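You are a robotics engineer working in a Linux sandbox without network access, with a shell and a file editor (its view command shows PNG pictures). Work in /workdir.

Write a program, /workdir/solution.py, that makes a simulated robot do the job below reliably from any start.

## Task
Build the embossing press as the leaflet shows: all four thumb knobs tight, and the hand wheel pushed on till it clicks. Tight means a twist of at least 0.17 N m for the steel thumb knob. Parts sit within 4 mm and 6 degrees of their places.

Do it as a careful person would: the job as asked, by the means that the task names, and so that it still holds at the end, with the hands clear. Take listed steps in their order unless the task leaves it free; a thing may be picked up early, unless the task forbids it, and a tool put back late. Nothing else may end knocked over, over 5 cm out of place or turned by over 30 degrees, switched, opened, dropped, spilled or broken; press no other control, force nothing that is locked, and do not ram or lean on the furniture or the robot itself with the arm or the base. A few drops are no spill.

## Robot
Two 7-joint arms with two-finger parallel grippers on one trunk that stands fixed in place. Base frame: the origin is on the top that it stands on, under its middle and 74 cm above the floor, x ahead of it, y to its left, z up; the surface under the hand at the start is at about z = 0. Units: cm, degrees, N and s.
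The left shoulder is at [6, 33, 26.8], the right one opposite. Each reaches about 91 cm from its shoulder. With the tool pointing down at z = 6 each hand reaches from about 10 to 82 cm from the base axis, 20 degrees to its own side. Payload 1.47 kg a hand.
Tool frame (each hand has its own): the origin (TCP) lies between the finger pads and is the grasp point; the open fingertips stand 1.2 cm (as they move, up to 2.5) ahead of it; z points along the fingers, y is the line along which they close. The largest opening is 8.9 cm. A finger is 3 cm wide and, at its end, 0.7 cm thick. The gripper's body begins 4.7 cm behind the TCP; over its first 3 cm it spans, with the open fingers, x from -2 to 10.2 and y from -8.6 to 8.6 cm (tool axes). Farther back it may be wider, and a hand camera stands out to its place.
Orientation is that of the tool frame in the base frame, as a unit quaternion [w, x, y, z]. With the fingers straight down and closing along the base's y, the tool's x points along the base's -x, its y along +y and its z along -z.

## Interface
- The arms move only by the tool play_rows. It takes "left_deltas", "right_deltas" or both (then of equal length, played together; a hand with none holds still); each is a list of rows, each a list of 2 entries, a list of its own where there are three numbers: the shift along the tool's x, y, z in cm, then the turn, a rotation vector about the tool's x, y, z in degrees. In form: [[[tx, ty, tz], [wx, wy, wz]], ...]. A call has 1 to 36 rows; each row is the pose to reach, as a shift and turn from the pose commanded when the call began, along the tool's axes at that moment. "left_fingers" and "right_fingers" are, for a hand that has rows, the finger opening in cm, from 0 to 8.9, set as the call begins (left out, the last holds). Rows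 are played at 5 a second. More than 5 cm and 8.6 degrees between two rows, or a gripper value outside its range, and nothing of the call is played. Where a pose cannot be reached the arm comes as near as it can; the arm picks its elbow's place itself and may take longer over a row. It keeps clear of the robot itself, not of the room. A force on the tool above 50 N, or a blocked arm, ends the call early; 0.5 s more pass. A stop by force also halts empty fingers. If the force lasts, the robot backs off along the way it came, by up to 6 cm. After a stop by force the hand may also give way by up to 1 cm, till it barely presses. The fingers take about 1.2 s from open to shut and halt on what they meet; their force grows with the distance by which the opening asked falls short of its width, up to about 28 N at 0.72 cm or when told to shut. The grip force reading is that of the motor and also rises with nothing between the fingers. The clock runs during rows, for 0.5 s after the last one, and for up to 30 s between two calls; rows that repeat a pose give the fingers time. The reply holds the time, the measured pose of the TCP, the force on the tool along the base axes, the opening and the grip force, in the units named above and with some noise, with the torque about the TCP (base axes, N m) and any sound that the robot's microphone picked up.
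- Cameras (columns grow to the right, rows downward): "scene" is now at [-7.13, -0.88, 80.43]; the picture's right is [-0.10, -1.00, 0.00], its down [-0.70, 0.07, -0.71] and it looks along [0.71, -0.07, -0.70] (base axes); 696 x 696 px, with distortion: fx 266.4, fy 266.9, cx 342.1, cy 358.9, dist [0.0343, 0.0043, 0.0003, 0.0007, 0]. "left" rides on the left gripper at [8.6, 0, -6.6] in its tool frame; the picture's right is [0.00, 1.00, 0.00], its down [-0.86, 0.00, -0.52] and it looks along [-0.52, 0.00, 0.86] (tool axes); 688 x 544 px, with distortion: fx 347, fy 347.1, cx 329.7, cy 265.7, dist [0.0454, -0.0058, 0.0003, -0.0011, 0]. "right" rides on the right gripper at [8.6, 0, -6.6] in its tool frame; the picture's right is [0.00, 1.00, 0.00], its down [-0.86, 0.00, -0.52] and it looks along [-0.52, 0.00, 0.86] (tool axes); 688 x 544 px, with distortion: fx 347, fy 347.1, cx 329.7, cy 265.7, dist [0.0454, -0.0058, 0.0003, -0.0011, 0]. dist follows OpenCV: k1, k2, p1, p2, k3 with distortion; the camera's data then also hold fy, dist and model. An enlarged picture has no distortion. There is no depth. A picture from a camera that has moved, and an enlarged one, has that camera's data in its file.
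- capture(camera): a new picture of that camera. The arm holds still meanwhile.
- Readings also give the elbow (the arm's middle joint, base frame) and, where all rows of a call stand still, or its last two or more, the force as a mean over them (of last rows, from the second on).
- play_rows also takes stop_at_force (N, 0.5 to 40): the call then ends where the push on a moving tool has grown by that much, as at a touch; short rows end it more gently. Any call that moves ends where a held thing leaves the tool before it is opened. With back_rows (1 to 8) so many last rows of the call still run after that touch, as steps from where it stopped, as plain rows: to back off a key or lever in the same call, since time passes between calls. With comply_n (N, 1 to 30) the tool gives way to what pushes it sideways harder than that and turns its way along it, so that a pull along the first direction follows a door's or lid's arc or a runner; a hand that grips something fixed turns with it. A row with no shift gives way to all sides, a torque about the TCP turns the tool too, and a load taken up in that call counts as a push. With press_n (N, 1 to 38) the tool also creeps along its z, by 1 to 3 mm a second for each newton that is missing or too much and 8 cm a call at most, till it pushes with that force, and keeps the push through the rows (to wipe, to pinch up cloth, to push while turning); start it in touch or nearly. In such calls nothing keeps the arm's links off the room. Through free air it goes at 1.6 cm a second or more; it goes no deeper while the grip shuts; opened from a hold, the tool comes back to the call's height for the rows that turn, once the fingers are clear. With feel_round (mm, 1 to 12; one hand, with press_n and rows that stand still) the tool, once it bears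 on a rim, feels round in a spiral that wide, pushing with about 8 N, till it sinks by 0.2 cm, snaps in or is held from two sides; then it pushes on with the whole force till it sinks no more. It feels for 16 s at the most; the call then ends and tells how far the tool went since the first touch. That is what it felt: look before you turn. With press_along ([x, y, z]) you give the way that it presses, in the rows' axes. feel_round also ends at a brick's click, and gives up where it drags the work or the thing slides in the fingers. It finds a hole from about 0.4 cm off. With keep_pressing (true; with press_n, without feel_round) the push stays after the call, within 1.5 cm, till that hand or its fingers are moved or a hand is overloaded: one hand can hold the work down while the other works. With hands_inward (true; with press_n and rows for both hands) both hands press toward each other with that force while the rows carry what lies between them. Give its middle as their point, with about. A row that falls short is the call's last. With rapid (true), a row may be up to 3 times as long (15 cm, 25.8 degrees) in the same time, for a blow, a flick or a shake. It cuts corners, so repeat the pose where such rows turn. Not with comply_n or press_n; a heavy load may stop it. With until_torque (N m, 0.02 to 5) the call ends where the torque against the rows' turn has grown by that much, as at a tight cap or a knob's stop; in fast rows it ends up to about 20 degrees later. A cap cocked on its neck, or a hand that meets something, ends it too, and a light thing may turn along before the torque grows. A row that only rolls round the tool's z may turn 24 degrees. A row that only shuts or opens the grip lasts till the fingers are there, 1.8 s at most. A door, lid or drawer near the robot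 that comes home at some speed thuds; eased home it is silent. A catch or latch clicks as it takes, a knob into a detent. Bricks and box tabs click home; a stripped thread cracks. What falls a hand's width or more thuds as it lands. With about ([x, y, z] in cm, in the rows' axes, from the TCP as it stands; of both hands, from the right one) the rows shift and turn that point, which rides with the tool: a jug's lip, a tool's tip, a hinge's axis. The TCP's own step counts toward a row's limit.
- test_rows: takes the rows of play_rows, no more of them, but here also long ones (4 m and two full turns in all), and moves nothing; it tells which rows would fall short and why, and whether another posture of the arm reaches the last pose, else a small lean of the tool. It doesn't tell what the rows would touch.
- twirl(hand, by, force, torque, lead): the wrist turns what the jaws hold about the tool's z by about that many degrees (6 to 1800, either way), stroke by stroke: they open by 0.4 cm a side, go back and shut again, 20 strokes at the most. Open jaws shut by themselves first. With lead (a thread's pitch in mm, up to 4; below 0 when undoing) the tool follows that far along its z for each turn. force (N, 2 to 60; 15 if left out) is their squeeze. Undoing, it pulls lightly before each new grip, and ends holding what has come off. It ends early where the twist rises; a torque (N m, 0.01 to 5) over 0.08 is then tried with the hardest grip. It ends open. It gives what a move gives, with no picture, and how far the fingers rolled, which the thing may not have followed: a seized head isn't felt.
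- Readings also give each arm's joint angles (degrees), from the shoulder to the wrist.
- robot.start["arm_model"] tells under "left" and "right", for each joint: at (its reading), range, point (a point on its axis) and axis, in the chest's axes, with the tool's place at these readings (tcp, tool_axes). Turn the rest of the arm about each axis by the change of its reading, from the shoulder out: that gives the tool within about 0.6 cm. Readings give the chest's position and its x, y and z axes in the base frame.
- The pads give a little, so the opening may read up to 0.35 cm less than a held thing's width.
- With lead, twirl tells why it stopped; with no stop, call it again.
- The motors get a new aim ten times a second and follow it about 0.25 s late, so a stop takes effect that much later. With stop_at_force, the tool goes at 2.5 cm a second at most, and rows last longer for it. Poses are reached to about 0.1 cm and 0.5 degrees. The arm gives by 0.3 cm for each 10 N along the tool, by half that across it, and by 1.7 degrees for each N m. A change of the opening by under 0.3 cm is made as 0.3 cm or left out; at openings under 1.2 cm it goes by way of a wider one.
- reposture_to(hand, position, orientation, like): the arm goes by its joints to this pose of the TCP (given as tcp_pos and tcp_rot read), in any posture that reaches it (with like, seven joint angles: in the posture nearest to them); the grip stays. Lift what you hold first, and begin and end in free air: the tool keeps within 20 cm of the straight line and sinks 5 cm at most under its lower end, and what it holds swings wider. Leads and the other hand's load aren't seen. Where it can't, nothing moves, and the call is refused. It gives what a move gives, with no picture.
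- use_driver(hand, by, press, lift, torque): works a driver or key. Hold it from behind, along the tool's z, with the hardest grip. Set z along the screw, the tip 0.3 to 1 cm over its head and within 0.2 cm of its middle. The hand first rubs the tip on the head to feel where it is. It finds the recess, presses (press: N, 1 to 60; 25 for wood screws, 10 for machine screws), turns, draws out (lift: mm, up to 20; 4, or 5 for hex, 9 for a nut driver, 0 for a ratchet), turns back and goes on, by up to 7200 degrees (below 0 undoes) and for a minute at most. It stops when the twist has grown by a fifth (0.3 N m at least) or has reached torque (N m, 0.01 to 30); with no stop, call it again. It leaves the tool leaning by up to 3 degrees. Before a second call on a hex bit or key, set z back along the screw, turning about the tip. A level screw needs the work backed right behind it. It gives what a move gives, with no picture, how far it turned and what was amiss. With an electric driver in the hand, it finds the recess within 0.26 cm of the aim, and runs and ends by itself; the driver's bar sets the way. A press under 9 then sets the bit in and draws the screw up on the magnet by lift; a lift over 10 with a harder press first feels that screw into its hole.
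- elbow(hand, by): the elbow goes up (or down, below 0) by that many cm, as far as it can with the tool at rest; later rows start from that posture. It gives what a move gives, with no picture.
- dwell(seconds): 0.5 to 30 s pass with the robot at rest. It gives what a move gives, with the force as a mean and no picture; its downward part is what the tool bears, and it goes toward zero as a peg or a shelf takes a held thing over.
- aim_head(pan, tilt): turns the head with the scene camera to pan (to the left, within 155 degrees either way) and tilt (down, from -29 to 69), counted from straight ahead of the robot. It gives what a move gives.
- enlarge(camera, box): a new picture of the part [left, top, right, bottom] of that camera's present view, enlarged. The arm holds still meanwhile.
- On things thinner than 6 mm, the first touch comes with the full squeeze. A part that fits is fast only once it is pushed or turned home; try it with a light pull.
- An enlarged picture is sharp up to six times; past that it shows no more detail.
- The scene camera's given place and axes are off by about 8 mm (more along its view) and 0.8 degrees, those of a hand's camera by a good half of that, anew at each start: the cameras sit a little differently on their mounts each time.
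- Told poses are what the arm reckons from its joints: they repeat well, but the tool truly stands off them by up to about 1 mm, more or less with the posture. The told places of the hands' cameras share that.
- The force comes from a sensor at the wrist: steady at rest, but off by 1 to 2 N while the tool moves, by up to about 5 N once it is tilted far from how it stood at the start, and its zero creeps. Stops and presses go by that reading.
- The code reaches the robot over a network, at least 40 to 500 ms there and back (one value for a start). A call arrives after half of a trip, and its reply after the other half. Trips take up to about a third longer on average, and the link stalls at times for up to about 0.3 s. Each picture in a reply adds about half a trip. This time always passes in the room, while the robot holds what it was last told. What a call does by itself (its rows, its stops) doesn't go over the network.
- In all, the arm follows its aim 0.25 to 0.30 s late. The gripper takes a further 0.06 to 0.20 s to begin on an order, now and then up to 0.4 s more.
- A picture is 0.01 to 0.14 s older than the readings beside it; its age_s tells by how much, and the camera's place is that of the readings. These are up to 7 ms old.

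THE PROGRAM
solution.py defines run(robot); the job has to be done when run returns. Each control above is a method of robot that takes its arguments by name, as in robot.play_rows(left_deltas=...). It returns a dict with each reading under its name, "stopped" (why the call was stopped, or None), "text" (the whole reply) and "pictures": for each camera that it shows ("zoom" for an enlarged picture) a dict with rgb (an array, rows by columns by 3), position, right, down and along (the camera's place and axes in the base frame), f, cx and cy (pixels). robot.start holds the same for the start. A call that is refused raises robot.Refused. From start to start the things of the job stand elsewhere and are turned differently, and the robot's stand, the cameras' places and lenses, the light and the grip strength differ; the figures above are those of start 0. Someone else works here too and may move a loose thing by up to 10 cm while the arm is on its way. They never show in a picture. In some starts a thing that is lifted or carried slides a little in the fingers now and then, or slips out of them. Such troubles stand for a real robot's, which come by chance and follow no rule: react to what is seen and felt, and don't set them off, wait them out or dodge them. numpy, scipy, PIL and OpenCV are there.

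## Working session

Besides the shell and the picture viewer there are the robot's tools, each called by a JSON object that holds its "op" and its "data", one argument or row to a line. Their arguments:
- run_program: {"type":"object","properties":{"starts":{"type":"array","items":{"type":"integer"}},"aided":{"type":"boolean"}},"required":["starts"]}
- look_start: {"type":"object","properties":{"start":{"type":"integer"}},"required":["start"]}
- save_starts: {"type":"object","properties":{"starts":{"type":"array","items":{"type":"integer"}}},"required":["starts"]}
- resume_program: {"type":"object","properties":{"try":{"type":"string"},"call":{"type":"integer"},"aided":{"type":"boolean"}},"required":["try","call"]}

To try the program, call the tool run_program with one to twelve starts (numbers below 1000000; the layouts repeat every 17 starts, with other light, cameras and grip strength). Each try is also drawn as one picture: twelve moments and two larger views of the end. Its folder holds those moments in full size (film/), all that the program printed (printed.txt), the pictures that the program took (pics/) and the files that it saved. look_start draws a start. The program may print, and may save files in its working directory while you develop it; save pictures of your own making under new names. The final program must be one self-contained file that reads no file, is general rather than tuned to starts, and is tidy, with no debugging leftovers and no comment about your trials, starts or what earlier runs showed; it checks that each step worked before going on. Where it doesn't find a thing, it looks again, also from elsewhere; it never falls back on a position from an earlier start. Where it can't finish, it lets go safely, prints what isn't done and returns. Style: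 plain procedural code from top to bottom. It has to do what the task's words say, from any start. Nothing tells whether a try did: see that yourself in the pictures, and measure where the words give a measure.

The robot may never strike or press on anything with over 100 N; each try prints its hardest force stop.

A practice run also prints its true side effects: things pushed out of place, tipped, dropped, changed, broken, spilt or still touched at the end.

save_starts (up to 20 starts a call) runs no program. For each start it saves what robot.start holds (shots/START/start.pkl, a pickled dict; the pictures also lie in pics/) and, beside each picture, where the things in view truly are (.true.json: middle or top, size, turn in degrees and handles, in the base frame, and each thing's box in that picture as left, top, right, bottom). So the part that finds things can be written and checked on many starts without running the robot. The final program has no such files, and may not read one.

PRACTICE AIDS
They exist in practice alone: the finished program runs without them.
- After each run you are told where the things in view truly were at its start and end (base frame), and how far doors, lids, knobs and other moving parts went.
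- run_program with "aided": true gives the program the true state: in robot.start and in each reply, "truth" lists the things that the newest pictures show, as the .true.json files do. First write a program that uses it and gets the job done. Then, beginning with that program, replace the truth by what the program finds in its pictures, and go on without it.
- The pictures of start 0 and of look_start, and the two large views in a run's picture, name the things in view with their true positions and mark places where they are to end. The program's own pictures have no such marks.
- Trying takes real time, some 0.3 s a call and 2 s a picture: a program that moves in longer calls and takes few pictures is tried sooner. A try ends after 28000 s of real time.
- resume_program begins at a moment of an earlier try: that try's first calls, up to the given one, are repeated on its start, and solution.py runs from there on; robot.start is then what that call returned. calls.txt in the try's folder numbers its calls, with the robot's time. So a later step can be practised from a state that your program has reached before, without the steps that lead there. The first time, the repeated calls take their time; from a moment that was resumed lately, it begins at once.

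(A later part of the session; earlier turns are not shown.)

{"op": "run_program", "data": {
  "starts": [131,132,133,134,135,136,137,138,139,140,141,142]
}}

```text
start 131: the program ran to its end; ended at 1674 s after 665 calls; force stops 0; side effects: none; picture: runs/028_start131/film.png
truly, at the start (base frame, cm): lower bearing block middle [55.0, -6.5, 2.8], turned 90.0 degrees; tall bearing block middle [55.0, -12.5, 3.2], turned 90.0 degrees; pressure block middle [55.0, -18.5, 2.1], turned 90.0 degrees; feed table middle [57.0, 4.5, 3.7], turned 90.0 degrees; lower bearing block middle [55.0, 30.5, 2.8], turned 90.0 degrees; tall bearing block middle [55.0, 36.5, 3.2], turned 90.0 degrees; pressure block middle [55.0, 42.5, 2.1], turned 90.0 degrees; feed table middle [57.0, 19.5, 3.7], turned 90.0 degrees; steel roller middle [44.1, -15.2, 3.9], turned 180.0 degrees; rubber roller middle [37.1, -14.4, 3.9], turned 180.0 degrees; press bridge middle [36.0, 35.5, 3.2], turned 90.0 degrees; gear guard middle [55.0, -24.5, 5.5], turned 90.0 degrees; steel thumb knob middle [45.5, 28.5, 2.4], turned 90.0 degrees; steel thumb knob middle [45.5, 34.1, 2.4], turned 90.0 degrees; steel thumb knob middle [45.5, 39.7, 2.4], turned 90.0 degrees; steel thumb knob middle [45.5, 45.3, 2.4], turned 90.0 degrees
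truly, at the end (base frame, cm): lower bearing block middle [41.5, 5.4, 4.0], turned 90.0 degrees; tall bearing block middle [41.5, 5.5, 7.0], turned 90.0 degrees; pressure block middle [41.5, 5.5, 9.3], turned 90.0 degrees; feed table middle [46.1, 13.3, 4.9], turned 90.0 degrees; lower bearing block middle [41.5, 21.0, 4.0], turned 90.0 degrees; tall bearing block middle [41.5, 21.0, 7.0], turned 90.0 degrees; pressure block middle [41.5, 21.1, 9.3], turned 90.0 degrees; feed table middle [36.9, 13.1, 4.9], turned 90.0 degrees; steel roller middle [41.4, 12.5, 4.7], turned 180.0 degrees; press bridge middle [41.5, 13.2, 11.6], turned 90.0 degrees; gear guard middle [41.5, 2.8, 6.7], turned 90.0 degrees; steel thumb knob middle [38.9, 5.4, 11.5], turned 138.0 degrees; steel thumb knob middle [44.1, 5.4, 11.5], turned 178.0 degrees; steel thumb knob middle [38.8, 21.0, 11.5], turned -167.0 degrees; steel thumb knob middle [44.0, 21.0, 11.5], turned 158.0 degrees; hand wheel middle [41.6, 23.8, 8.1], turned 0.0 degrees
lower block: the part slipped out of the fingers
pressure block: the part slipped out of the fingers
gear guard: the part slipped out of the fingers
The press is built.

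start 132: the program ran to its end; ended at 1538 s after 607 calls; force stops 0; side effects: none; picture: runs/028_start132/film.png
truly, at the start (base frame, cm): lower bearing block middle [55.0, -16.5, 2.8], turned 90.0 degrees; tall bearing block middle [55.0, -22.5, 3.2], turned 90.0 degrees; pressure block middle [55.0, -28.5, 2.1], turned 90.0 degrees; feed table middle [57.0, -5.5, 3.7], turned 90.0 degrees; lower bearing block middle [55.0, 20.5, 2.8], turned 90.0 degrees; tall bearing block middle [55.0, 26.5, 3.2], turned 90.0 degrees; pressure block middle [55.0, 32.5, 2.1], turned 90.0 degrees; feed table middle [57.0, 9.5, 3.7], turned 90.0 degrees; steel roller middle [44.1, -25.2, 3.9], turned 180.0 degrees; rubber roller middle [37.1, -24.4, 3.9], turned 180.0 degrees; press bridge middle [36.0, 25.5, 3.2], turned 90.0 degrees; gear guard middle [55.0, -34.5, 5.5], turned 90.0 degrees; steel thumb knob middle [45.5, 18.5, 2.4], turned 90.0 degrees; steel thumb knob middle [45.5, 24.1, 2.4], turned 90.0 degrees; steel thumb knob middle [45.5, 29.7, 2.4], turned 90.0 degrees; steel thumb knob middle [45.5, 35.3, 2.4], turned 90.0 degrees
truly, at the end (base frame, cm): lower bearing block middle [41.5, -4.7, 4.0], turned 90.0 degrees; tall bearing block middle [41.5, -4.5, 7.0], turned 90.0 degrees; pressure block middle [41.5, -4.6, 9.3], turned 91.0 degrees; feed table middle [46.1, 3.1, 4.9], turned 90.0 degrees; lower bearing block middle [41.5, 11.0, 4.0], turned 91.0 degrees; tall bearing block middle [41.5, 11.0, 7.0], turned 90.0 degrees; pressure block middle [41.5, 10.9, 9.3], turned 90.0 degrees; feed table middle [36.9, 3.2, 4.9], turned 89.0 degrees; steel roller middle [41.5, 2.5, 4.7], turned 180.0 degrees; press bridge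 middle [41.6, 3.1, 11.6], turned 90.0 degrees; gear guard middle [41.6, -7.2, 6.7], turned 90.0 degrees; steel thumb knob middle [38.9, -4.6, 11.5], turned 129.0 degrees; steel thumb knob middle [44.1, -4.6, 11.5], turned 171.0 degrees; steel thumb knob middle [38.9, 11.0, 11.5], turned 178.0 degrees; steel thumb knob middle [44.1, 11.0, 11.5], turned 174.0 degrees; hand wheel middle [41.6, 13.8, 8.1], turned 0.0 degrees
The press is built.

start 133: the program ran to its end; ended at 1779 s after 601 calls; force stops 0; side effects: none; picture: runs/028_start133/film.png
truly, at the start (base frame, cm): lower bearing block middle [55.0, -26.5, 2.8], turned 90.0 degrees; tall bearing block middle [55.0, -32.5, 3.2], turned 90.0 degrees; pressure block middle [55.0, -38.5, 2.1], turned 90.0 degrees; feed table middle [57.0, -15.5, 3.7], turned 90.0 degrees; lower bearing block middle [55.0, 10.5, 2.8], turned 90.0 degrees; tall bearing block middle [55.0, 16.5, 3.2], turned 90.0 degrees; pressure block middle [55.0, 22.5, 2.1], turned 90.0 degrees; feed table middle [57.0, -0.5, 3.7], turned 90.0 degrees; steel roller middle [44.1, -35.2, 3.9], turned 180.0 degrees; rubber roller middle [37.1, -34.4, 3.9], turned 180.0 degrees; press bridge middle [36.0, 15.5, 3.2], turned 90.0 degrees; gear guard middle [55.0, -44.5, 5.5], turned 90.0 degrees; steel thumb knob middle [45.5, 8.5, 2.4], turned 90.0 degrees; steel thumb knob middle [45.5, 14.1, 2.4], turned 90.0 degrees; steel thumb knob middle [45.5, 19.7, 2.4], turned 90.0 degrees; steel thumb knob middle [45.5, 25.3, 2.4], turned 90.0 degrees
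truly, at the end (base frame, cm): lower bearing block middle [41.5, -14.6, 4.0], turned 90.0 degrees; tall bearing block middle [41.6, -14.6, 7.0], turned 90.0 degrees; pressure block middle [41.4, -14.6, 9.3], turned 89.0 degrees; feed table middle [36.9, -6.9, 4.9], turned 90.0 degrees; lower bearing block middle [41.5, 1.0, 4.0], turned 90.0 degrees; tall bearing block middle [41.5, 1.0, 7.0], turned 90.0 degrees; pressure block middle [41.5, 0.9, 9.3], turned 90.0 degrees; feed table middle [46.0, -6.8, 4.9], turned 90.0 degrees; steel roller middle [41.5, -7.5, 4.7], turned 180.0 degrees; press bridge middle [41.5, -6.8, 11.6], turned 89.0 degrees; gear guard middle [41.5, -17.2, 6.7], turned 90.0 degrees; steel thumb knob middle [38.9, -14.6, 11.5], turned 119.0 degrees; steel thumb knob middle [44.1, -14.6, 11.5], turned 118.0 degrees; steel thumb knob middle [38.9, 1.0, 11.5], turned 167.0 degrees; steel thumb knob middle [44.1, 1.0, 11.5], turned 180.0 degrees; hand wheel middle [41.6, 3.7, 8.1], turned 0.0 degrees
The press is built.

start 134: the program ran to its end; ended at 1607 s after 610 calls; force stops 0; side effects: none; picture: runs/028_start134/film.png
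truly, at the start (base frame, cm): lower bearing block middle [55.0, -26.5, 2.8], turned 90.0 degrees; tall bearing block middle [55.0, -32.5, 3.2], turned 90.0 degrees; pressure block middle [55.0, -38.5, 2.1], turned 90.0 degrees; feed table middle [57.0, -15.5, 3.7], turned 90.0 degrees; lower bearing block middle [55.0, 10.5, 2.8], turned 90.0 degrees; tall bearing block middle [55.0, 16.5, 3.2], turned 90.0 degrees; pressure block middle [55.0, 22.5, 2.1], turned 90.0 degrees; feed table middle [57.0, -0.5, 3.7], turned 90.0 degrees; steel roller middle [44.1, -35.2, 3.9], turned 180.0 degrees; rubber roller middle [37.1, -34.4, 3.9], turned 180.0 degrees; press bridge middle [36.0, 15.5, 3.2], turned 90.0 degrees; gear guard middle [55.0, -44.5, 5.5], turned 90.0 degrees; steel thumb knob middle [45.5, 8.5, 2.4], turned 90.0 degrees; steel thumb knob middle [45.5, 14.1, 2.4], turned 90.0 degrees; steel thumb knob middle [45.5, 19.7, 2.4], turned 90.0 degrees; steel thumb knob middle [45.5, 25.3, 2.4], turned 90.0 degrees
truly, at the end (base frame, cm): lower bearing block middle [41.6, -14.6, 4.0], turned 90.0 degrees; tall bearing block middle [41.6, -14.6, 7.0], turned 90.0 degrees; pressure block middle [41.5, -14.7, 9.3], turned 90.0 degrees; feed table middle [46.1, -6.9, 4.9], turned 89.0 degrees; lower bearing block middle [41.6, 1.0, 4.0], turned 90.0 degrees; tall bearing block middle [41.6, 1.0, 7.0], turned 90.0 degrees; pressure block middle [41.5, 1.0, 9.3], turned 90.0 degrees; feed table middle [36.9, -6.8, 4.9], turned 90.0 degrees; steel roller middle [41.6, -7.5, 4.7], turned -180.0 degrees; press bridge middle [41.6, -6.8, 11.6], turned 90.0 degrees; gear guard middle [41.6, -17.2, 6.7], turned 89.0 degrees; steel thumb knob middle [38.9,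 -14.6, 11.5], turned 117.0 degrees; steel thumb knob middle [44.1, -14.6, 11.5], turned 158.0 degrees; steel thumb knob middle [38.9, 1.0, 11.5], turned 173.0 degrees; steel thumb knob middle [44.1, 1.0, 11.5], turned 135.0 degrees; hand wheel middle [41.6, 3.7, 8.1], turned 0.0 degrees
The press is built.

start 135: the program ran to its end; ended at 1606 s after 568 calls; force stops 0; side effects: none; picture: runs/028_start135/film.png
truly, at the start (base frame, cm): lower bearing block middle [55.0, -16.5, 2.8], turned 90.0 degrees; tall bearing block middle [55.0, -22.5, 3.2], turned 90.0 degrees; pressure block middle [55.0, -28.5, 2.1], turned 90.0 degrees; feed table middle [57.0, -5.5, 3.7], turned 90.0 degrees; lower bearing block middle [55.0, 20.5, 2.8], turned 90.0 degrees; tall bearing block middle [55.0, 26.5, 3.2], turned 90.0 degrees; pressure block middle [55.0, 32.5, 2.1], turned 90.0 degrees; feed table middle [57.0, 9.5, 3.7], turned 90.0 degrees; steel roller middle [44.1, -25.2, 3.9], turned 180.0 degrees; rubber roller middle [37.1, -24.4, 3.9], turned 180.0 degrees; press bridge middle [36.0, 25.5, 3.2], turned 90.0 degrees; gear guard middle [55.0, -34.5, 5.5], turned 90.0 degrees; steel thumb knob middle [45.5, 18.5, 2.4], turned 90.0 degrees; steel thumb knob middle [45.5, 24.1, 2.4], turned 90.0 degrees; steel thumb knob middle [45.5, 29.7, 2.4], turned 90.0 degrees; steel thumb knob middle [45.5, 35.3, 2.4], turned 90.0 degrees
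truly, at the end (base frame, cm): lower bearing block middle [41.5, -4.6, 4.0], turned 89.0 degrees; tall bearing block middle [41.6, -4.6, 7.0], turned 90.0 degrees; pressure block middle [41.5, -4.6, 9.3], turned 89.0 degrees; feed table middle [46.1, 3.2, 4.9], turned 90.0 degrees; lower bearing block middle [41.6, 11.1, 4.0], turned 90.0 degrees; tall bearing block middle [41.5, 11.0, 7.0], turned 90.0 degrees; pressure block middle [41.6, 11.1, 9.3], turned 90.0 degrees; feed table middle [36.9, 3.2, 4.9], turned 90.0 degrees; steel roller middle [41.6, 2.7, 4.7], turned 180.0 degrees; press bridge middle [41.6, 3.1, 11.6], turned 90.0 degrees; gear guard middle [41.6, -7.2, 6.7], turned 90.0 degrees; steel thumb knob middle [38.9, -4.6, 11.5], turned 115.0 degrees; steel thumb knob middle [44.1, -4.6, 11.5], turned 110.0 degrees; steel thumb knob middle [38.9, 11.0, 11.5], turned -177.0 degrees; steel thumb knob middle [44.1, 11.0, 11.5], turned 146.0 degrees; hand wheel middle [41.6, 13.7, 8.1], turned 0.0 degrees
The press is built.

start 136: the program ran to its end; ended at 1668 s after 629 calls; force stops 0; side effects: none; picture: runs/028_start136/film.png
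truly, at the start (base frame, cm): lower bearing block middle [55.0, -16.5, 2.8], turned 90.0 degrees; tall bearing block middle [55.0, -22.5, 3.2], turned 90.0 degrees; pressure block middle [55.0, -28.5, 2.1], turned 90.0 degrees; feed table middle [57.0, -5.5, 3.7], turned 90.0 degrees; lower bearing block middle [55.0, 20.5, 2.8], turned 90.0 degrees; tall bearing block middle [55.0, 26.5, 3.2], turned 90.0 degrees; pressure block middle [55.0, 32.5, 2.1], turned 90.0 degrees; feed table middle [57.0, 9.5, 3.7], turned 90.0 degrees; steel roller middle [44.1, -25.2, 3.9], turned 180.0 degrees; rubber roller middle [37.1, -24.4, 3.9], turned 180.0 degrees; press bridge middle [36.0, 25.5, 3.2], turned 90.0 degrees; gear guard middle [55.0, -34.5, 5.5], turned 90.0 degrees; steel thumb knob middle [45.5, 18.5, 2.4], turned 90.0 degrees; steel thumb knob middle [45.5, 24.1, 2.4], turned 90.0 degrees; steel thumb knob middle [45.5, 29.7, 2.4], turned 90.0 degrees; steel thumb knob middle [45.5, 35.3, 2.4], turned 90.0 degrees
truly, at the end (base frame, cm): lower bearing block middle [41.6, -4.6, 4.0], turned 90.0 degrees; tall bearing block middle [41.6, -4.6, 7.0], turned 90.0 degrees; pressure block middle [41.6, -4.7, 9.3], turned 90.0 degrees; feed table middle [46.1, 3.1, 4.9], turned 90.0 degrees; lower bearing block middle [41.6, 10.9, 4.0], turned 90.0 degrees; tall bearing block middle [41.6, 11.0, 7.0], turned 90.0 degrees; pressure block middle [41.5, 11.0, 9.3], turned 90.0 degrees; feed table middle [36.9, 3.2, 4.9], turned 91.0 degrees; steel roller middle [41.6, 2.5, 4.7], turned -180.0 degrees; press bridge middle [41.6, 3.1, 11.6], turned 90.0 degrees; gear guard middle [41.6, -7.2, 6.7], turned 90.0 degrees; steel thumb knob middle [38.9, -4.6,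 11.5], turned 123.0 degrees; steel thumb knob middle [44.1, -4.6, 11.5], turned 168.0 degrees; steel thumb knob middle [38.9, 11.0, 11.5], turned -168.0 degrees; steel thumb knob middle [44.1, 11.0, 11.5], turned -168.0 degrees; hand wheel middle [41.6, 13.7, 8.1], turned 0.0 degrees
feed table: the part slipped out of the fingers
The press is built.

start 137: the program ran to its end; ended at 1823 s after 655 calls; force stops 0; side effects: none; picture: runs/028_start137/film.png
truly, at the start (base frame, cm): lower bearing block middle [55.0, -26.5, 2.8], turned 90.0 degrees; tall bearing block middle [55.0, -32.5, 3.2], turned 90.0 degrees; pressure block middle [55.0, -38.5, 2.1], turned 90.0 degrees; feed table middle [57.0, -15.5, 3.7], turned 90.0 degrees; lower bearing block middle [55.0, 10.5, 2.8], turned 90.0 degrees; tall bearing block middle [55.0, 16.5, 3.2], turned 90.0 degrees; pressure block middle [55.0, 22.5, 2.1], turned 90.0 degrees; feed table middle [57.0, -0.5, 3.7], turned 90.0 degrees; steel roller middle [44.1, -35.2, 3.9], turned 180.0 degrees; rubber roller middle [37.1, -34.4, 3.9], turned 180.0 degrees; press bridge middle [36.0, 15.5, 3.2], turned 90.0 degrees; gear guard middle [55.0, -44.5, 5.5], turned 90.0 degrees; steel thumb knob middle [45.5, 8.5, 2.4], turned 90.0 degrees; steel thumb knob middle [45.5, 14.1, 2.4], turned 90.0 degrees; steel thumb knob middle [45.5, 19.7, 2.4], turned 90.0 degrees; steel thumb knob middle [45.5, 25.3, 2.4], turned 90.0 degrees
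truly, at the end (base frame, cm): lower bearing block middle [41.6, -14.6, 4.0], turned 90.0 degrees; tall bearing block middle [41.5, -14.6, 7.0], turned 89.0 degrees; pressure block middle [41.6, -14.6, 9.3], turned 90.0 degrees; feed table middle [46.1, -6.9, 4.9], turned 89.0 degrees; lower bearing block middle [41.5, 1.0, 4.0], turned 89.0 degrees; tall bearing block middle [41.6, 1.0, 7.0], turned 90.0 degrees; pressure block middle [41.4, 0.9, 9.3], turned 90.0 degrees; feed table middle [36.9, -6.9, 4.9], turned 90.0 degrees; steel roller middle [41.5, -7.4, 4.7], turned -180.0 degrees; press bridge middle [41.6, -6.9, 11.6], turned 90.0 degrees; gear guard middle [41.5, -17.2, 6.7], turned 90.0 degrees; steel thumb knob middle [38.9, -14.6, 11.5], turned 129.0 degrees; steel thumb knob middle [44.1, -14.6, 11.5], turned 164.0 degrees; steel thumb knob middle [38.9, 1.0, 11.5], turned 66.0 degrees; steel thumb knob middle [44.1, 1.0, 11.5], turned 173.0 degrees; hand wheel middle [41.6, 3.7, 8.1], turned 0.0 degrees
The press is built.

start 138: the program ran to its end; ended at 1787 s after 619 calls; force stops 0; side effects: none; picture: runs/028_start138/film.png
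truly, at the start (base frame, cm): lower bearing block middle [55.0, -16.5, 2.8], turned 90.0 degrees; tall bearing block middle [55.0, -22.5, 3.2], turned 90.0 degrees; pressure block middle [55.0, -28.5, 2.1], turned 90.0 degrees; feed table middle [57.0, -5.5, 3.7], turned 90.0 degrees; lower bearing block middle [55.0, 20.5, 2.8], turned 90.0 degrees; tall bearing block middle [55.0, 26.5, 3.2], turned 90.0 degrees; pressure block middle [55.0, 32.5, 2.1], turned 90.0 degrees; feed table middle [57.0, 9.5, 3.7], turned 90.0 degrees; steel roller middle [44.1, -25.2, 3.9], turned 180.0 degrees; rubber roller middle [37.1, -24.4, 3.9], turned 180.0 degrees; press bridge middle [36.0, 25.5, 3.2], turned 90.0 degrees; gear guard middle [55.0, -34.5, 5.5], turned 90.0 degrees; steel thumb knob middle [45.5, 18.5, 2.4], turned 90.0 degrees; steel thumb knob middle [45.5, 24.1, 2.4], turned 90.0 degrees; steel thumb knob middle [45.5, 29.7, 2.4], turned 90.0 degrees; steel thumb knob middle [45.5, 35.3, 2.4], turned 90.0 degrees
truly, at the end (base frame, cm): lower bearing block middle [41.6, -4.6, 4.0], turned 90.0 degrees; tall bearing block middle [41.6, -4.6, 7.0], turned 90.0 degrees; pressure block middle [41.4, -4.6, 9.3], turned 90.0 degrees; feed table middle [46.1, 3.2, 4.9], turned 90.0 degrees; lower bearing block middle [41.5, 11.1, 4.0], turned 90.0 degrees; tall bearing block middle [41.6, 11.0, 7.0], turned 90.0 degrees; pressure block middle [41.5, 10.9, 9.3], turned 90.0 degrees; feed table middle [36.9, 3.2, 4.9], turned 90.0 degrees; steel roller middle [41.6, 2.7, 4.7], turned 180.0 degrees; press bridge middle [41.6, 3.1, 11.6], turned 90.0 degrees; gear guard middle [41.6, -7.2, 6.7], turned 90.0 degrees; steel thumb knob middle [38.9, -4.6, 11.5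], turned 126.0 degrees; steel thumb knob middle [44.1, -4.6, 11.5], turned 134.0 degrees; steel thumb knob middle [38.9, 11.0, 11.5], turned 180.0 degrees; steel thumb knob middle [44.1, 11.0, 11.5], turned 178.0 degrees; hand wheel middle [41.6, 13.7, 8.1], turned 0.0 degrees
The press is built.

start 139: the program ran to its end; ended at 1557 s after 614 calls; force stops 0; side effects: none; picture: runs/028_start139/film.png
truly, at the start (base frame, cm): lower bearing block middle [55.0, -16.5, 2.8], turned 90.0 degrees; tall bearing block middle [55.0, -22.5, 3.2], turned 90.0 degrees; pressure block middle [55.0, -28.5, 2.1], turned 90.0 degrees; feed table middle [57.0, -5.5, 3.7], turned 90.0 degrees; lower bearing block middle [55.0, 20.5, 2.8], turned 90.0 degrees; tall bearing block middle [55.0, 26.5, 3.2], turned 90.0 degrees; pressure block middle [55.0, 32.5, 2.1], turned 90.0 degrees; feed table middle [57.0, 9.5, 3.7], turned 90.0 degrees; steel roller middle [44.1, -25.2, 3.9], turned 180.0 degrees; rubber roller middle [37.1, -24.4, 3.9], turned 180.0 degrees; press bridge middle [36.0, 25.5, 3.2], turned 90.0 degrees; gear guard middle [55.0, -34.5, 5.5], turned 90.0 degrees; steel thumb knob middle [45.5, 18.5, 2.4], turned 90.0 degrees; steel thumb knob middle [45.5, 24.1, 2.4], turned 90.0 degrees; steel thumb knob middle [45.5, 29.7, 2.4], turned 90.0 degrees; steel thumb knob middle [45.5, 35.3, 2.4], turned 90.0 degrees
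truly, at the end (base frame, cm): lower bearing block middle [41.6, -4.6, 4.0], turned 90.0 degrees; tall bearing block middle [41.5, -4.6, 7.0], turned 90.0 degrees; pressure block middle [41.6, -4.6, 9.3], turned 90.0 degrees; feed table middle [36.9, 3.2, 4.9], turned 90.0 degrees; lower bearing block middle [41.6, 11.0, 4.0], turned 90.0 degrees; tall bearing block middle [41.6, 11.0, 7.0], turned 90.0 degrees; pressure block middle [41.4, 11.1, 9.3], turned 90.0 degrees; feed table middle [46.1, 3.1, 4.9], turned 90.0 degrees; steel roller middle [41.6, 2.6, 4.7], turned 180.0 degrees; press bridge middle [41.6, 3.2, 11.6], turned 90.0 degrees; gear guard middle [41.5, -7.2, 6.7], turned 90.0 degrees; steel thumb knob middle [38.9, -4.6, 11.5], turned 124.0 degrees; steel thumb knob middle [44.1, -4.6, 11.5], turned 169.0 degrees; steel thumb knob middle [38.9, 11.0, 11.5], turned 175.0 degrees; steel thumb knob middle [44.1, 11.0, 11.5], turned 179.0 degrees; hand wheel middle [41.6, 13.7, 8.1], turned 0.0 degrees
The press is built.

start 140: the program ran to its end; ended at 1860 s after 671 calls; force stops 0; side effects: none; picture: runs/028_start140/film.png
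truly, at the start (base frame, cm): lower bearing block middle [55.0, -26.5, 2.8], turned 90.0 degrees; tall bearing block middle [55.0, -32.5, 3.2], turned 90.0 degrees; pressure block middle [55.0, -38.5, 2.1], turned 90.0 degrees; feed table middle [57.0, -15.5, 3.7], turned 90.0 degrees; lower bearing block middle [55.0, 10.5, 2.8], turned 90.0 degrees; tall bearing block middle [55.0, 16.5, 3.2], turned 90.0 degrees; pressure block middle [55.0, 22.5, 2.1], turned 90.0 degrees; feed table middle [57.0, -0.5, 3.7], turned 90.0 degrees; steel roller middle [44.1, -35.2, 3.9], turned 180.0 degrees; rubber roller middle [37.1, -34.4, 3.9], turned 180.0 degrees; press bridge middle [36.0, 15.5, 3.2], turned 90.0 degrees; gear guard middle [55.0, -44.5, 5.5], turned 90.0 degrees; steel thumb knob middle [45.5, 8.5, 2.4], turned 90.0 degrees; steel thumb knob middle [45.5, 14.1, 2.4], turned 90.0 degrees; steel thumb knob middle [45.5, 19.7, 2.4], turned 90.0 degrees; steel thumb knob middle [45.5, 25.3, 2.4], turned 90.0 degrees
truly, at the end (base frame, cm): lower bearing block middle [41.6, -14.6, 4.0], turned 90.0 degrees; tall bearing block middle [41.5, -14.6, 7.0], turned 90.0 degrees; pressure block middle [41.6, -14.6, 9.3], turned 90.0 degrees; feed table middle [36.9, -6.8, 4.9], turned 90.0 degrees; lower bearing block middle [41.5, 1.1, 4.0], turned 90.0 degrees; tall bearing block middle [41.5, 1.0, 7.0], turned 90.0 degrees; pressure block middle [41.5, 0.9, 9.3], turned 90.0 degrees; feed table middle [46.1, -6.8, 4.9], turned 90.0 degrees; steel roller middle [41.6, -7.5, 4.7], turned -180.0 degrees; press bridge middle [41.5, -6.9, 11.6], turned 90.0 degrees; gear guard middle [41.6, -17.2, 6.7], turned 90.0 degrees; steel thumb knob middle [38.9,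 -14.6, 11.5], turned 124.0 degrees; steel thumb knob middle [44.1, -14.6, 11.5], turned 114.0 degrees; steel thumb knob middle [38.9, 1.0, 11.5], turned 133.0 degrees; steel thumb knob middle [44.1, 1.0, 11.5], turned 135.0 degrees; hand wheel middle [41.5, 3.7, 8.1], turned 0.0 degrees
feed table: the part slipped out of the fingers
The press is built.

start 141: the program ran to its end; ended at 1488 s after 587 calls; force stops 0; side effects: none; picture: runs/028_start141/film.png
truly, at the start (base frame, cm): lower bearing block middle [55.0, -26.5, 2.8], turned 90.0 degrees; tall bearing block middle [55.0, -32.5, 3.2], turned 90.0 degrees; pressure block middle [55.0, -38.5, 2.1], turned 90.0 degrees; feed table middle [57.0, -15.5, 3.7], turned 90.0 degrees; lower bearing block middle [55.0, 10.5, 2.8], turned 90.0 degrees; tall bearing block middle [55.0, 16.5, 3.2], turned 90.0 degrees; pressure block middle [55.0, 22.5, 2.1], turned 90.0 degrees; feed table middle [57.0, -0.5, 3.7], turned 90.0 degrees; steel roller middle [44.1, -35.2, 3.9], turned 180.0 degrees; rubber roller middle [37.1, -34.4, 3.9], turned 180.0 degrees; press bridge middle [36.0, 15.5, 3.2], turned 90.0 degrees; gear guard middle [55.0, -44.5, 5.5], turned 90.0 degrees; steel thumb knob middle [45.5, 8.5, 2.4], turned 90.0 degrees; steel thumb knob middle [45.5, 14.1, 2.4], turned 90.0 degrees; steel thumb knob middle [45.5, 19.7, 2.4], turned 90.0 degrees; steel thumb knob middle [45.5, 25.3, 2.4], turned 90.0 degrees
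truly, at the end (base frame, cm): lower bearing block middle [41.5, -14.5, 4.0], turned 90.0 degrees; tall bearing block middle [41.6, -14.6, 7.0], turned 90.0 degrees; pressure block middle [41.5, -14.6, 9.3], turned 89.0 degrees; feed table middle [46.1, -6.8, 4.9], turned 90.0 degrees; lower bearing block middle [41.5, 1.0, 4.0], turned 90.0 degrees; tall bearing block middle [41.5, 1.0, 7.0], turned 90.0 degrees; pressure block middle [41.5, 0.9, 9.3], turned 90.0 degrees; feed table middle [36.9, -6.9, 4.9], turned 90.0 degrees; steel roller middle [41.6, -7.5, 4.7], turned 180.0 degrees; press bridge middle [41.5, -6.9, 11.6], turned 90.0 degrees; gear guard middle [41.5, -17.2, 6.7], turned 90.0 degrees; steel thumb knob middle [38.9, -14.6, 11.5], turned 116.0 degrees; steel thumb knob middle [44.1, -14.6, 11.5], turned 121.0 degrees; steel thumb knob middle [38.9, 1.0, 11.5], turned 168.0 degrees; steel thumb knob middle [44.1, 1.0, 11.5], turned 173.0 degrees; hand wheel middle [41.6, 3.7, 8.1], turned 0.0 degrees
The press is built.

start 142: the program ran to its end; ended at 1646 s after 658 calls; force stops 0; side effects: none; picture: runs/028_start142/film.png
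truly, at the start (base frame, cm): lower bearing block middle [55.0, -16.5, 2.8], turned 90.0 degrees; tall bearing block middle [55.0, -22.5, 3.2], turned 90.0 degrees; pressure block middle [55.0, -28.5, 2.1], turned 90.0 degrees; feed table middle [57.0, -5.5, 3.7], turned 90.0 degrees; lower bearing block middle [55.0, 20.5, 2.8], turned 90.0 degrees; tall bearing block middle [55.0, 26.5, 3.2], turned 90.0 degrees; pressure block middle [55.0, 32.5, 2.1], turned 90.0 degrees; feed table middle [57.0, 9.5, 3.7], turned 90.0 degrees; steel roller middle [44.1, -25.2, 3.9], turned 180.0 degrees; rubber roller middle [37.1, -24.4, 3.9], turned 180.0 degrees; press bridge middle [36.0, 25.5, 3.2], turned 90.0 degrees; gear guard middle [55.0, -34.5, 5.5], turned 90.0 degrees; steel thumb knob middle [45.5, 18.5, 2.4], turned 90.0 degrees; steel thumb knob middle [45.5, 24.1, 2.4], turned 90.0 degrees; steel thumb knob middle [45.5, 29.7, 2.4], turned 90.0 degrees; steel thumb knob middle [45.5, 35.3, 2.4], turned 90.0 degrees
truly, at the end (base frame, cm): lower bearing block middle [41.4, -4.7, 4.0], turned 90.0 degrees; tall bearing block middle [41.5, -4.6, 7.0], turned 90.0 degrees; pressure block middle [41.5, -4.6, 9.3], turned 90.0 degrees; feed table middle [46.1, 3.2, 4.9], turned 90.0 degrees; lower bearing block middle [41.4, 11.1, 4.0], turned 90.0 degrees; tall bearing block middle [41.5, 11.1, 7.0], turned 90.0 degrees; pressure block middle [41.5, 10.9, 9.3], turned 90.0 degrees; feed table middle [36.8, 3.2, 4.9], turned 90.0 degrees; steel roller middle [41.3, 2.5, 4.7], turned -180.0 degrees; press bridge middle [41.4, 3.2, 11.6], turned 90.0 degrees; gear guard middle [41.5, -7.2, 6.7], turned 90.0 degrees; steel thumb knob middle [38.9, -4.6,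 11.5], turned 125.0 degrees; steel thumb knob middle [44.1, -4.6, 11.5], turned 131.0 degrees; steel thumb knob middle [38.8, 11.0, 11.5], turned -168.0 degrees; steel thumb knob middle [44.0, 11.0, 11.5], turned -170.0 degrees; hand wheel middle [41.5, 13.7, 8.1], turned 0.0 degrees
lower block: the part slipped out of the fingers
tall block: the part slipped out of the fingers
The press is built.
```

```bash
cd /workdir; cat dev/p[0-9]_*.py | cmp - solution.py && echo "solution.py = final build"; ls -l --time-style=full-iso solution.py; ls runs/028_start131 runs/028_start131/film; grep -nE "#" solution.py | grep -v -- "-----" | cut -c1-150; grep -ciE "start [0-9]|trial|debug|earlier run" solution.py
```

```text
solution.py = final build
-rw-r--r-- 1 agent agent 81594 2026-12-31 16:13:22.335602678 +0000 solution.py
runs/028_start131:
calls.txt
film
film.png
pics
printed.txt
solution.py

runs/028_start131/film:
00_0s.png
01_51s.png
02_103s.png
03_178s.png
04_248s.png
05_387s.png
06_537s.png
07_802s.png
08_945s.png
09_1171s.png
10_1378s.png
11_1674s.png
20:# What is known of the world: the last readings, the cameras' corrections, the base, the parts and the fences.
253:# Besides its shape a model has its colours, the turn about its z after which it repeats, and the height of its main body.
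269:# The leaflet's steps in their order: the parts' seats in the frame of the press's base.
1158:# How a part is held for mounting, as it stands: the middle of the fingertips, the tool's yaws, the part's width there,
1159:# and how much wider the fingers are to go round it and to let it go.
1180:# Where else a part may be pinched, to turn it upright or to move it: the middle, the line of closing and the width.
1197:# How a part can lie: which way of its own points down, from how far off it settles so, and how good that is.
1485:# How far over its seat a part first meets what guides it, and how far over it the fingers have to stop.
0
```

View /workdir/runs/028_start131/film.png

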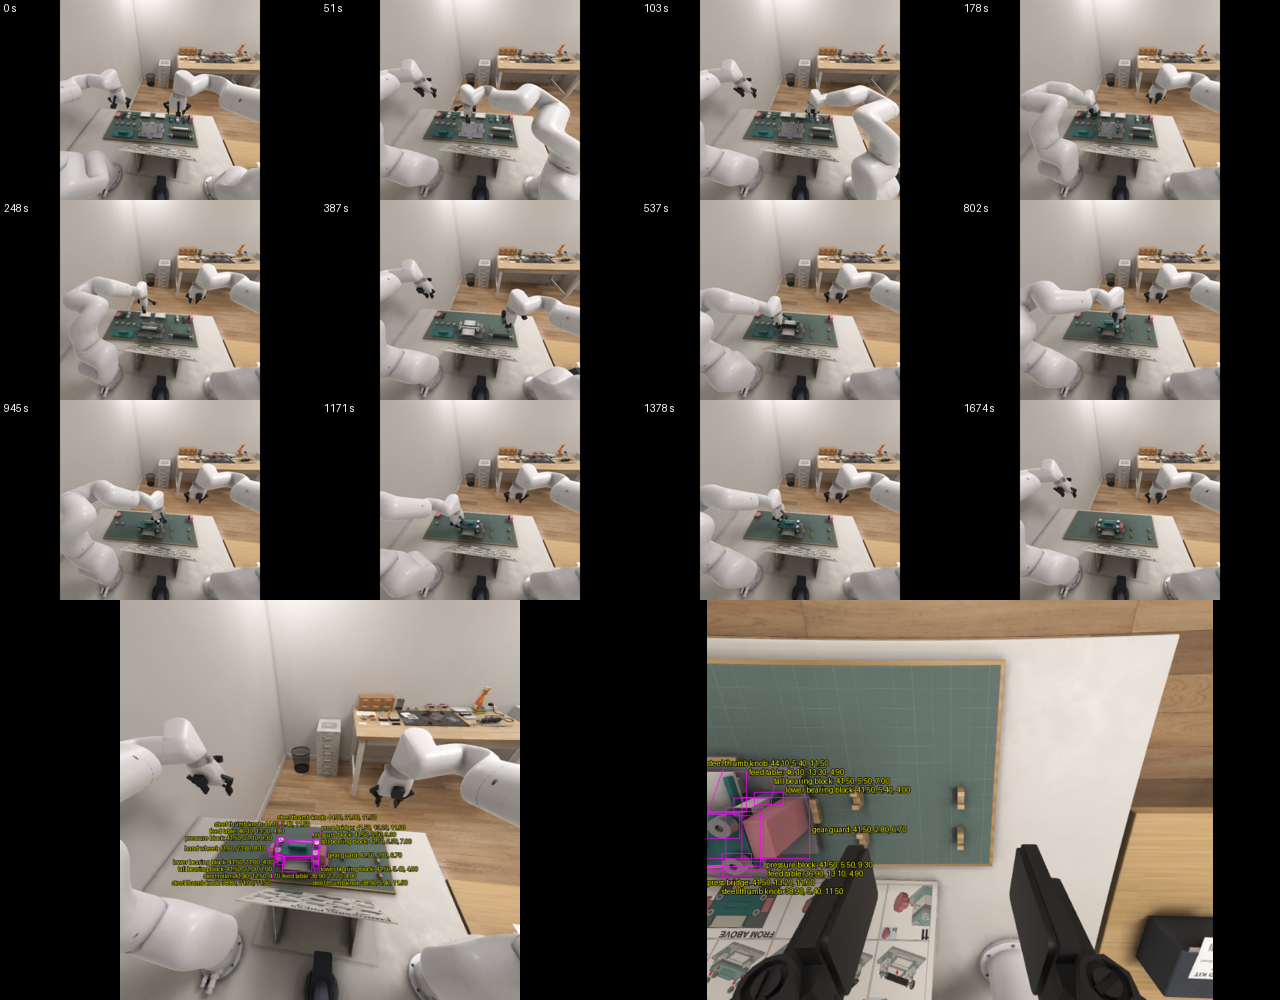

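```bash
cd /workdir; python3 - <<'E'
import glob,cv2,numpy as np,os
ims=[]
for s in range(131,143):
    fs=sorted(glob.glob(f'runs/028_start{s}/pics/*_left.png'),key=lambda f:int(os.path.basename(f).split('_')[0]))
    im=cv2.resize(cv2.imread(fs[-1]),(516,408)); cv2.putText(im,f'{s} {os.path.basename(fs[-1])}',(5,22),0,.7,(0,255,255),2); ims.append(im)
cv2.imwrite('v/end.png',np.vstack([np.hstack(ims[i:i+4]) for i in (0,4,8)]))
E
for s in $(seq 131 142); do cmp -s runs/028_start$s/solution.py solution.py && echo -n "same "; done; echo; cat runs/028_start*/printed.txt | sort | uniq -c
```

```text
same same same same same same same same same same same same 
     12 The press is built.
      2 feed table: the part slipped out of the fingers
      1 gear guard: the part slipped out of the fingers
      2 lower block: the part slipped out of the fingers
      1 pressure block: the part slipped out of the fingers
      1 tall block: the part slipped out of the fingers
```

View /workdir/v/end.png

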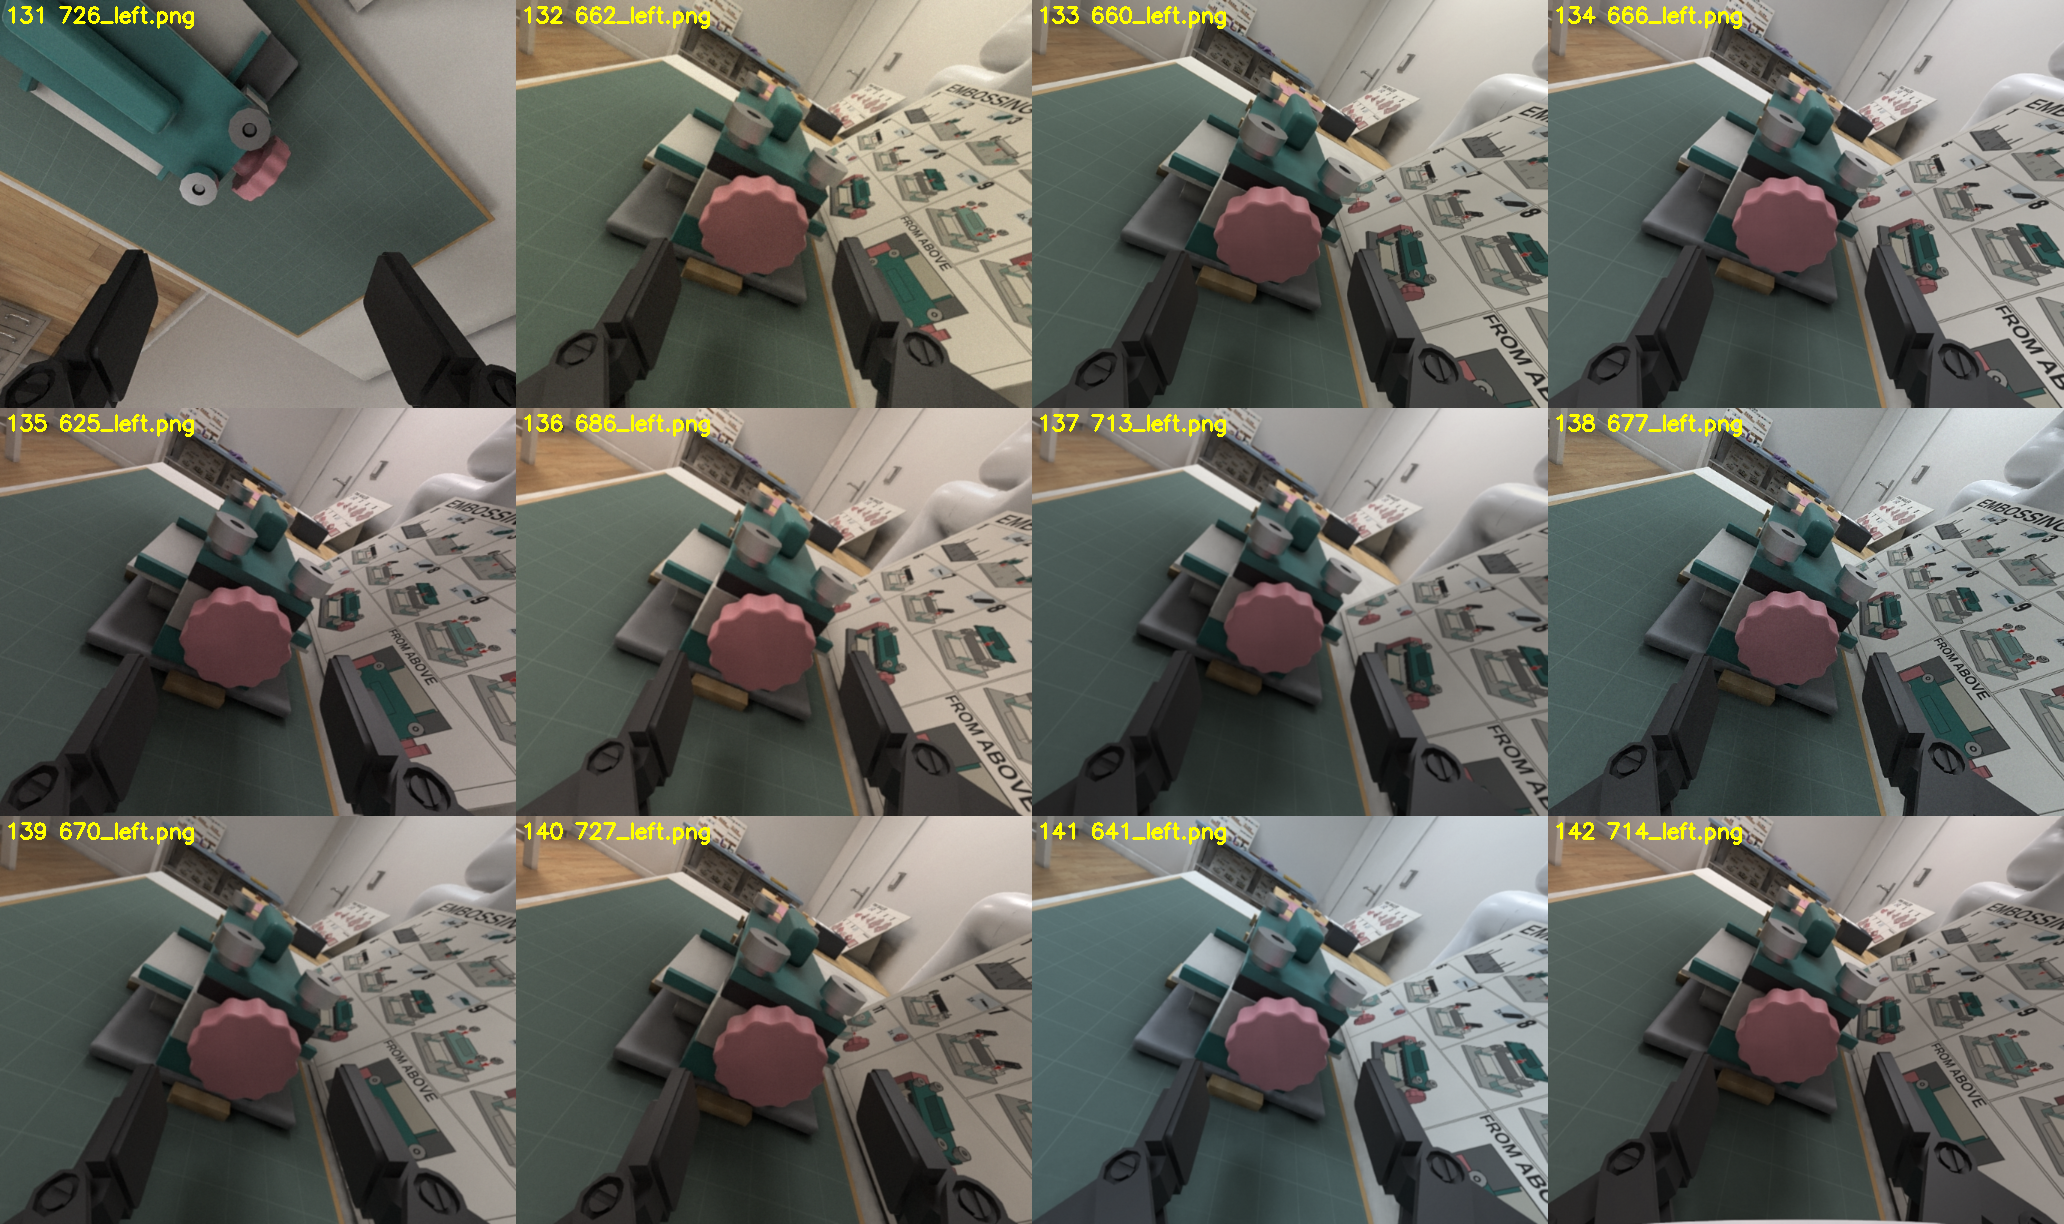

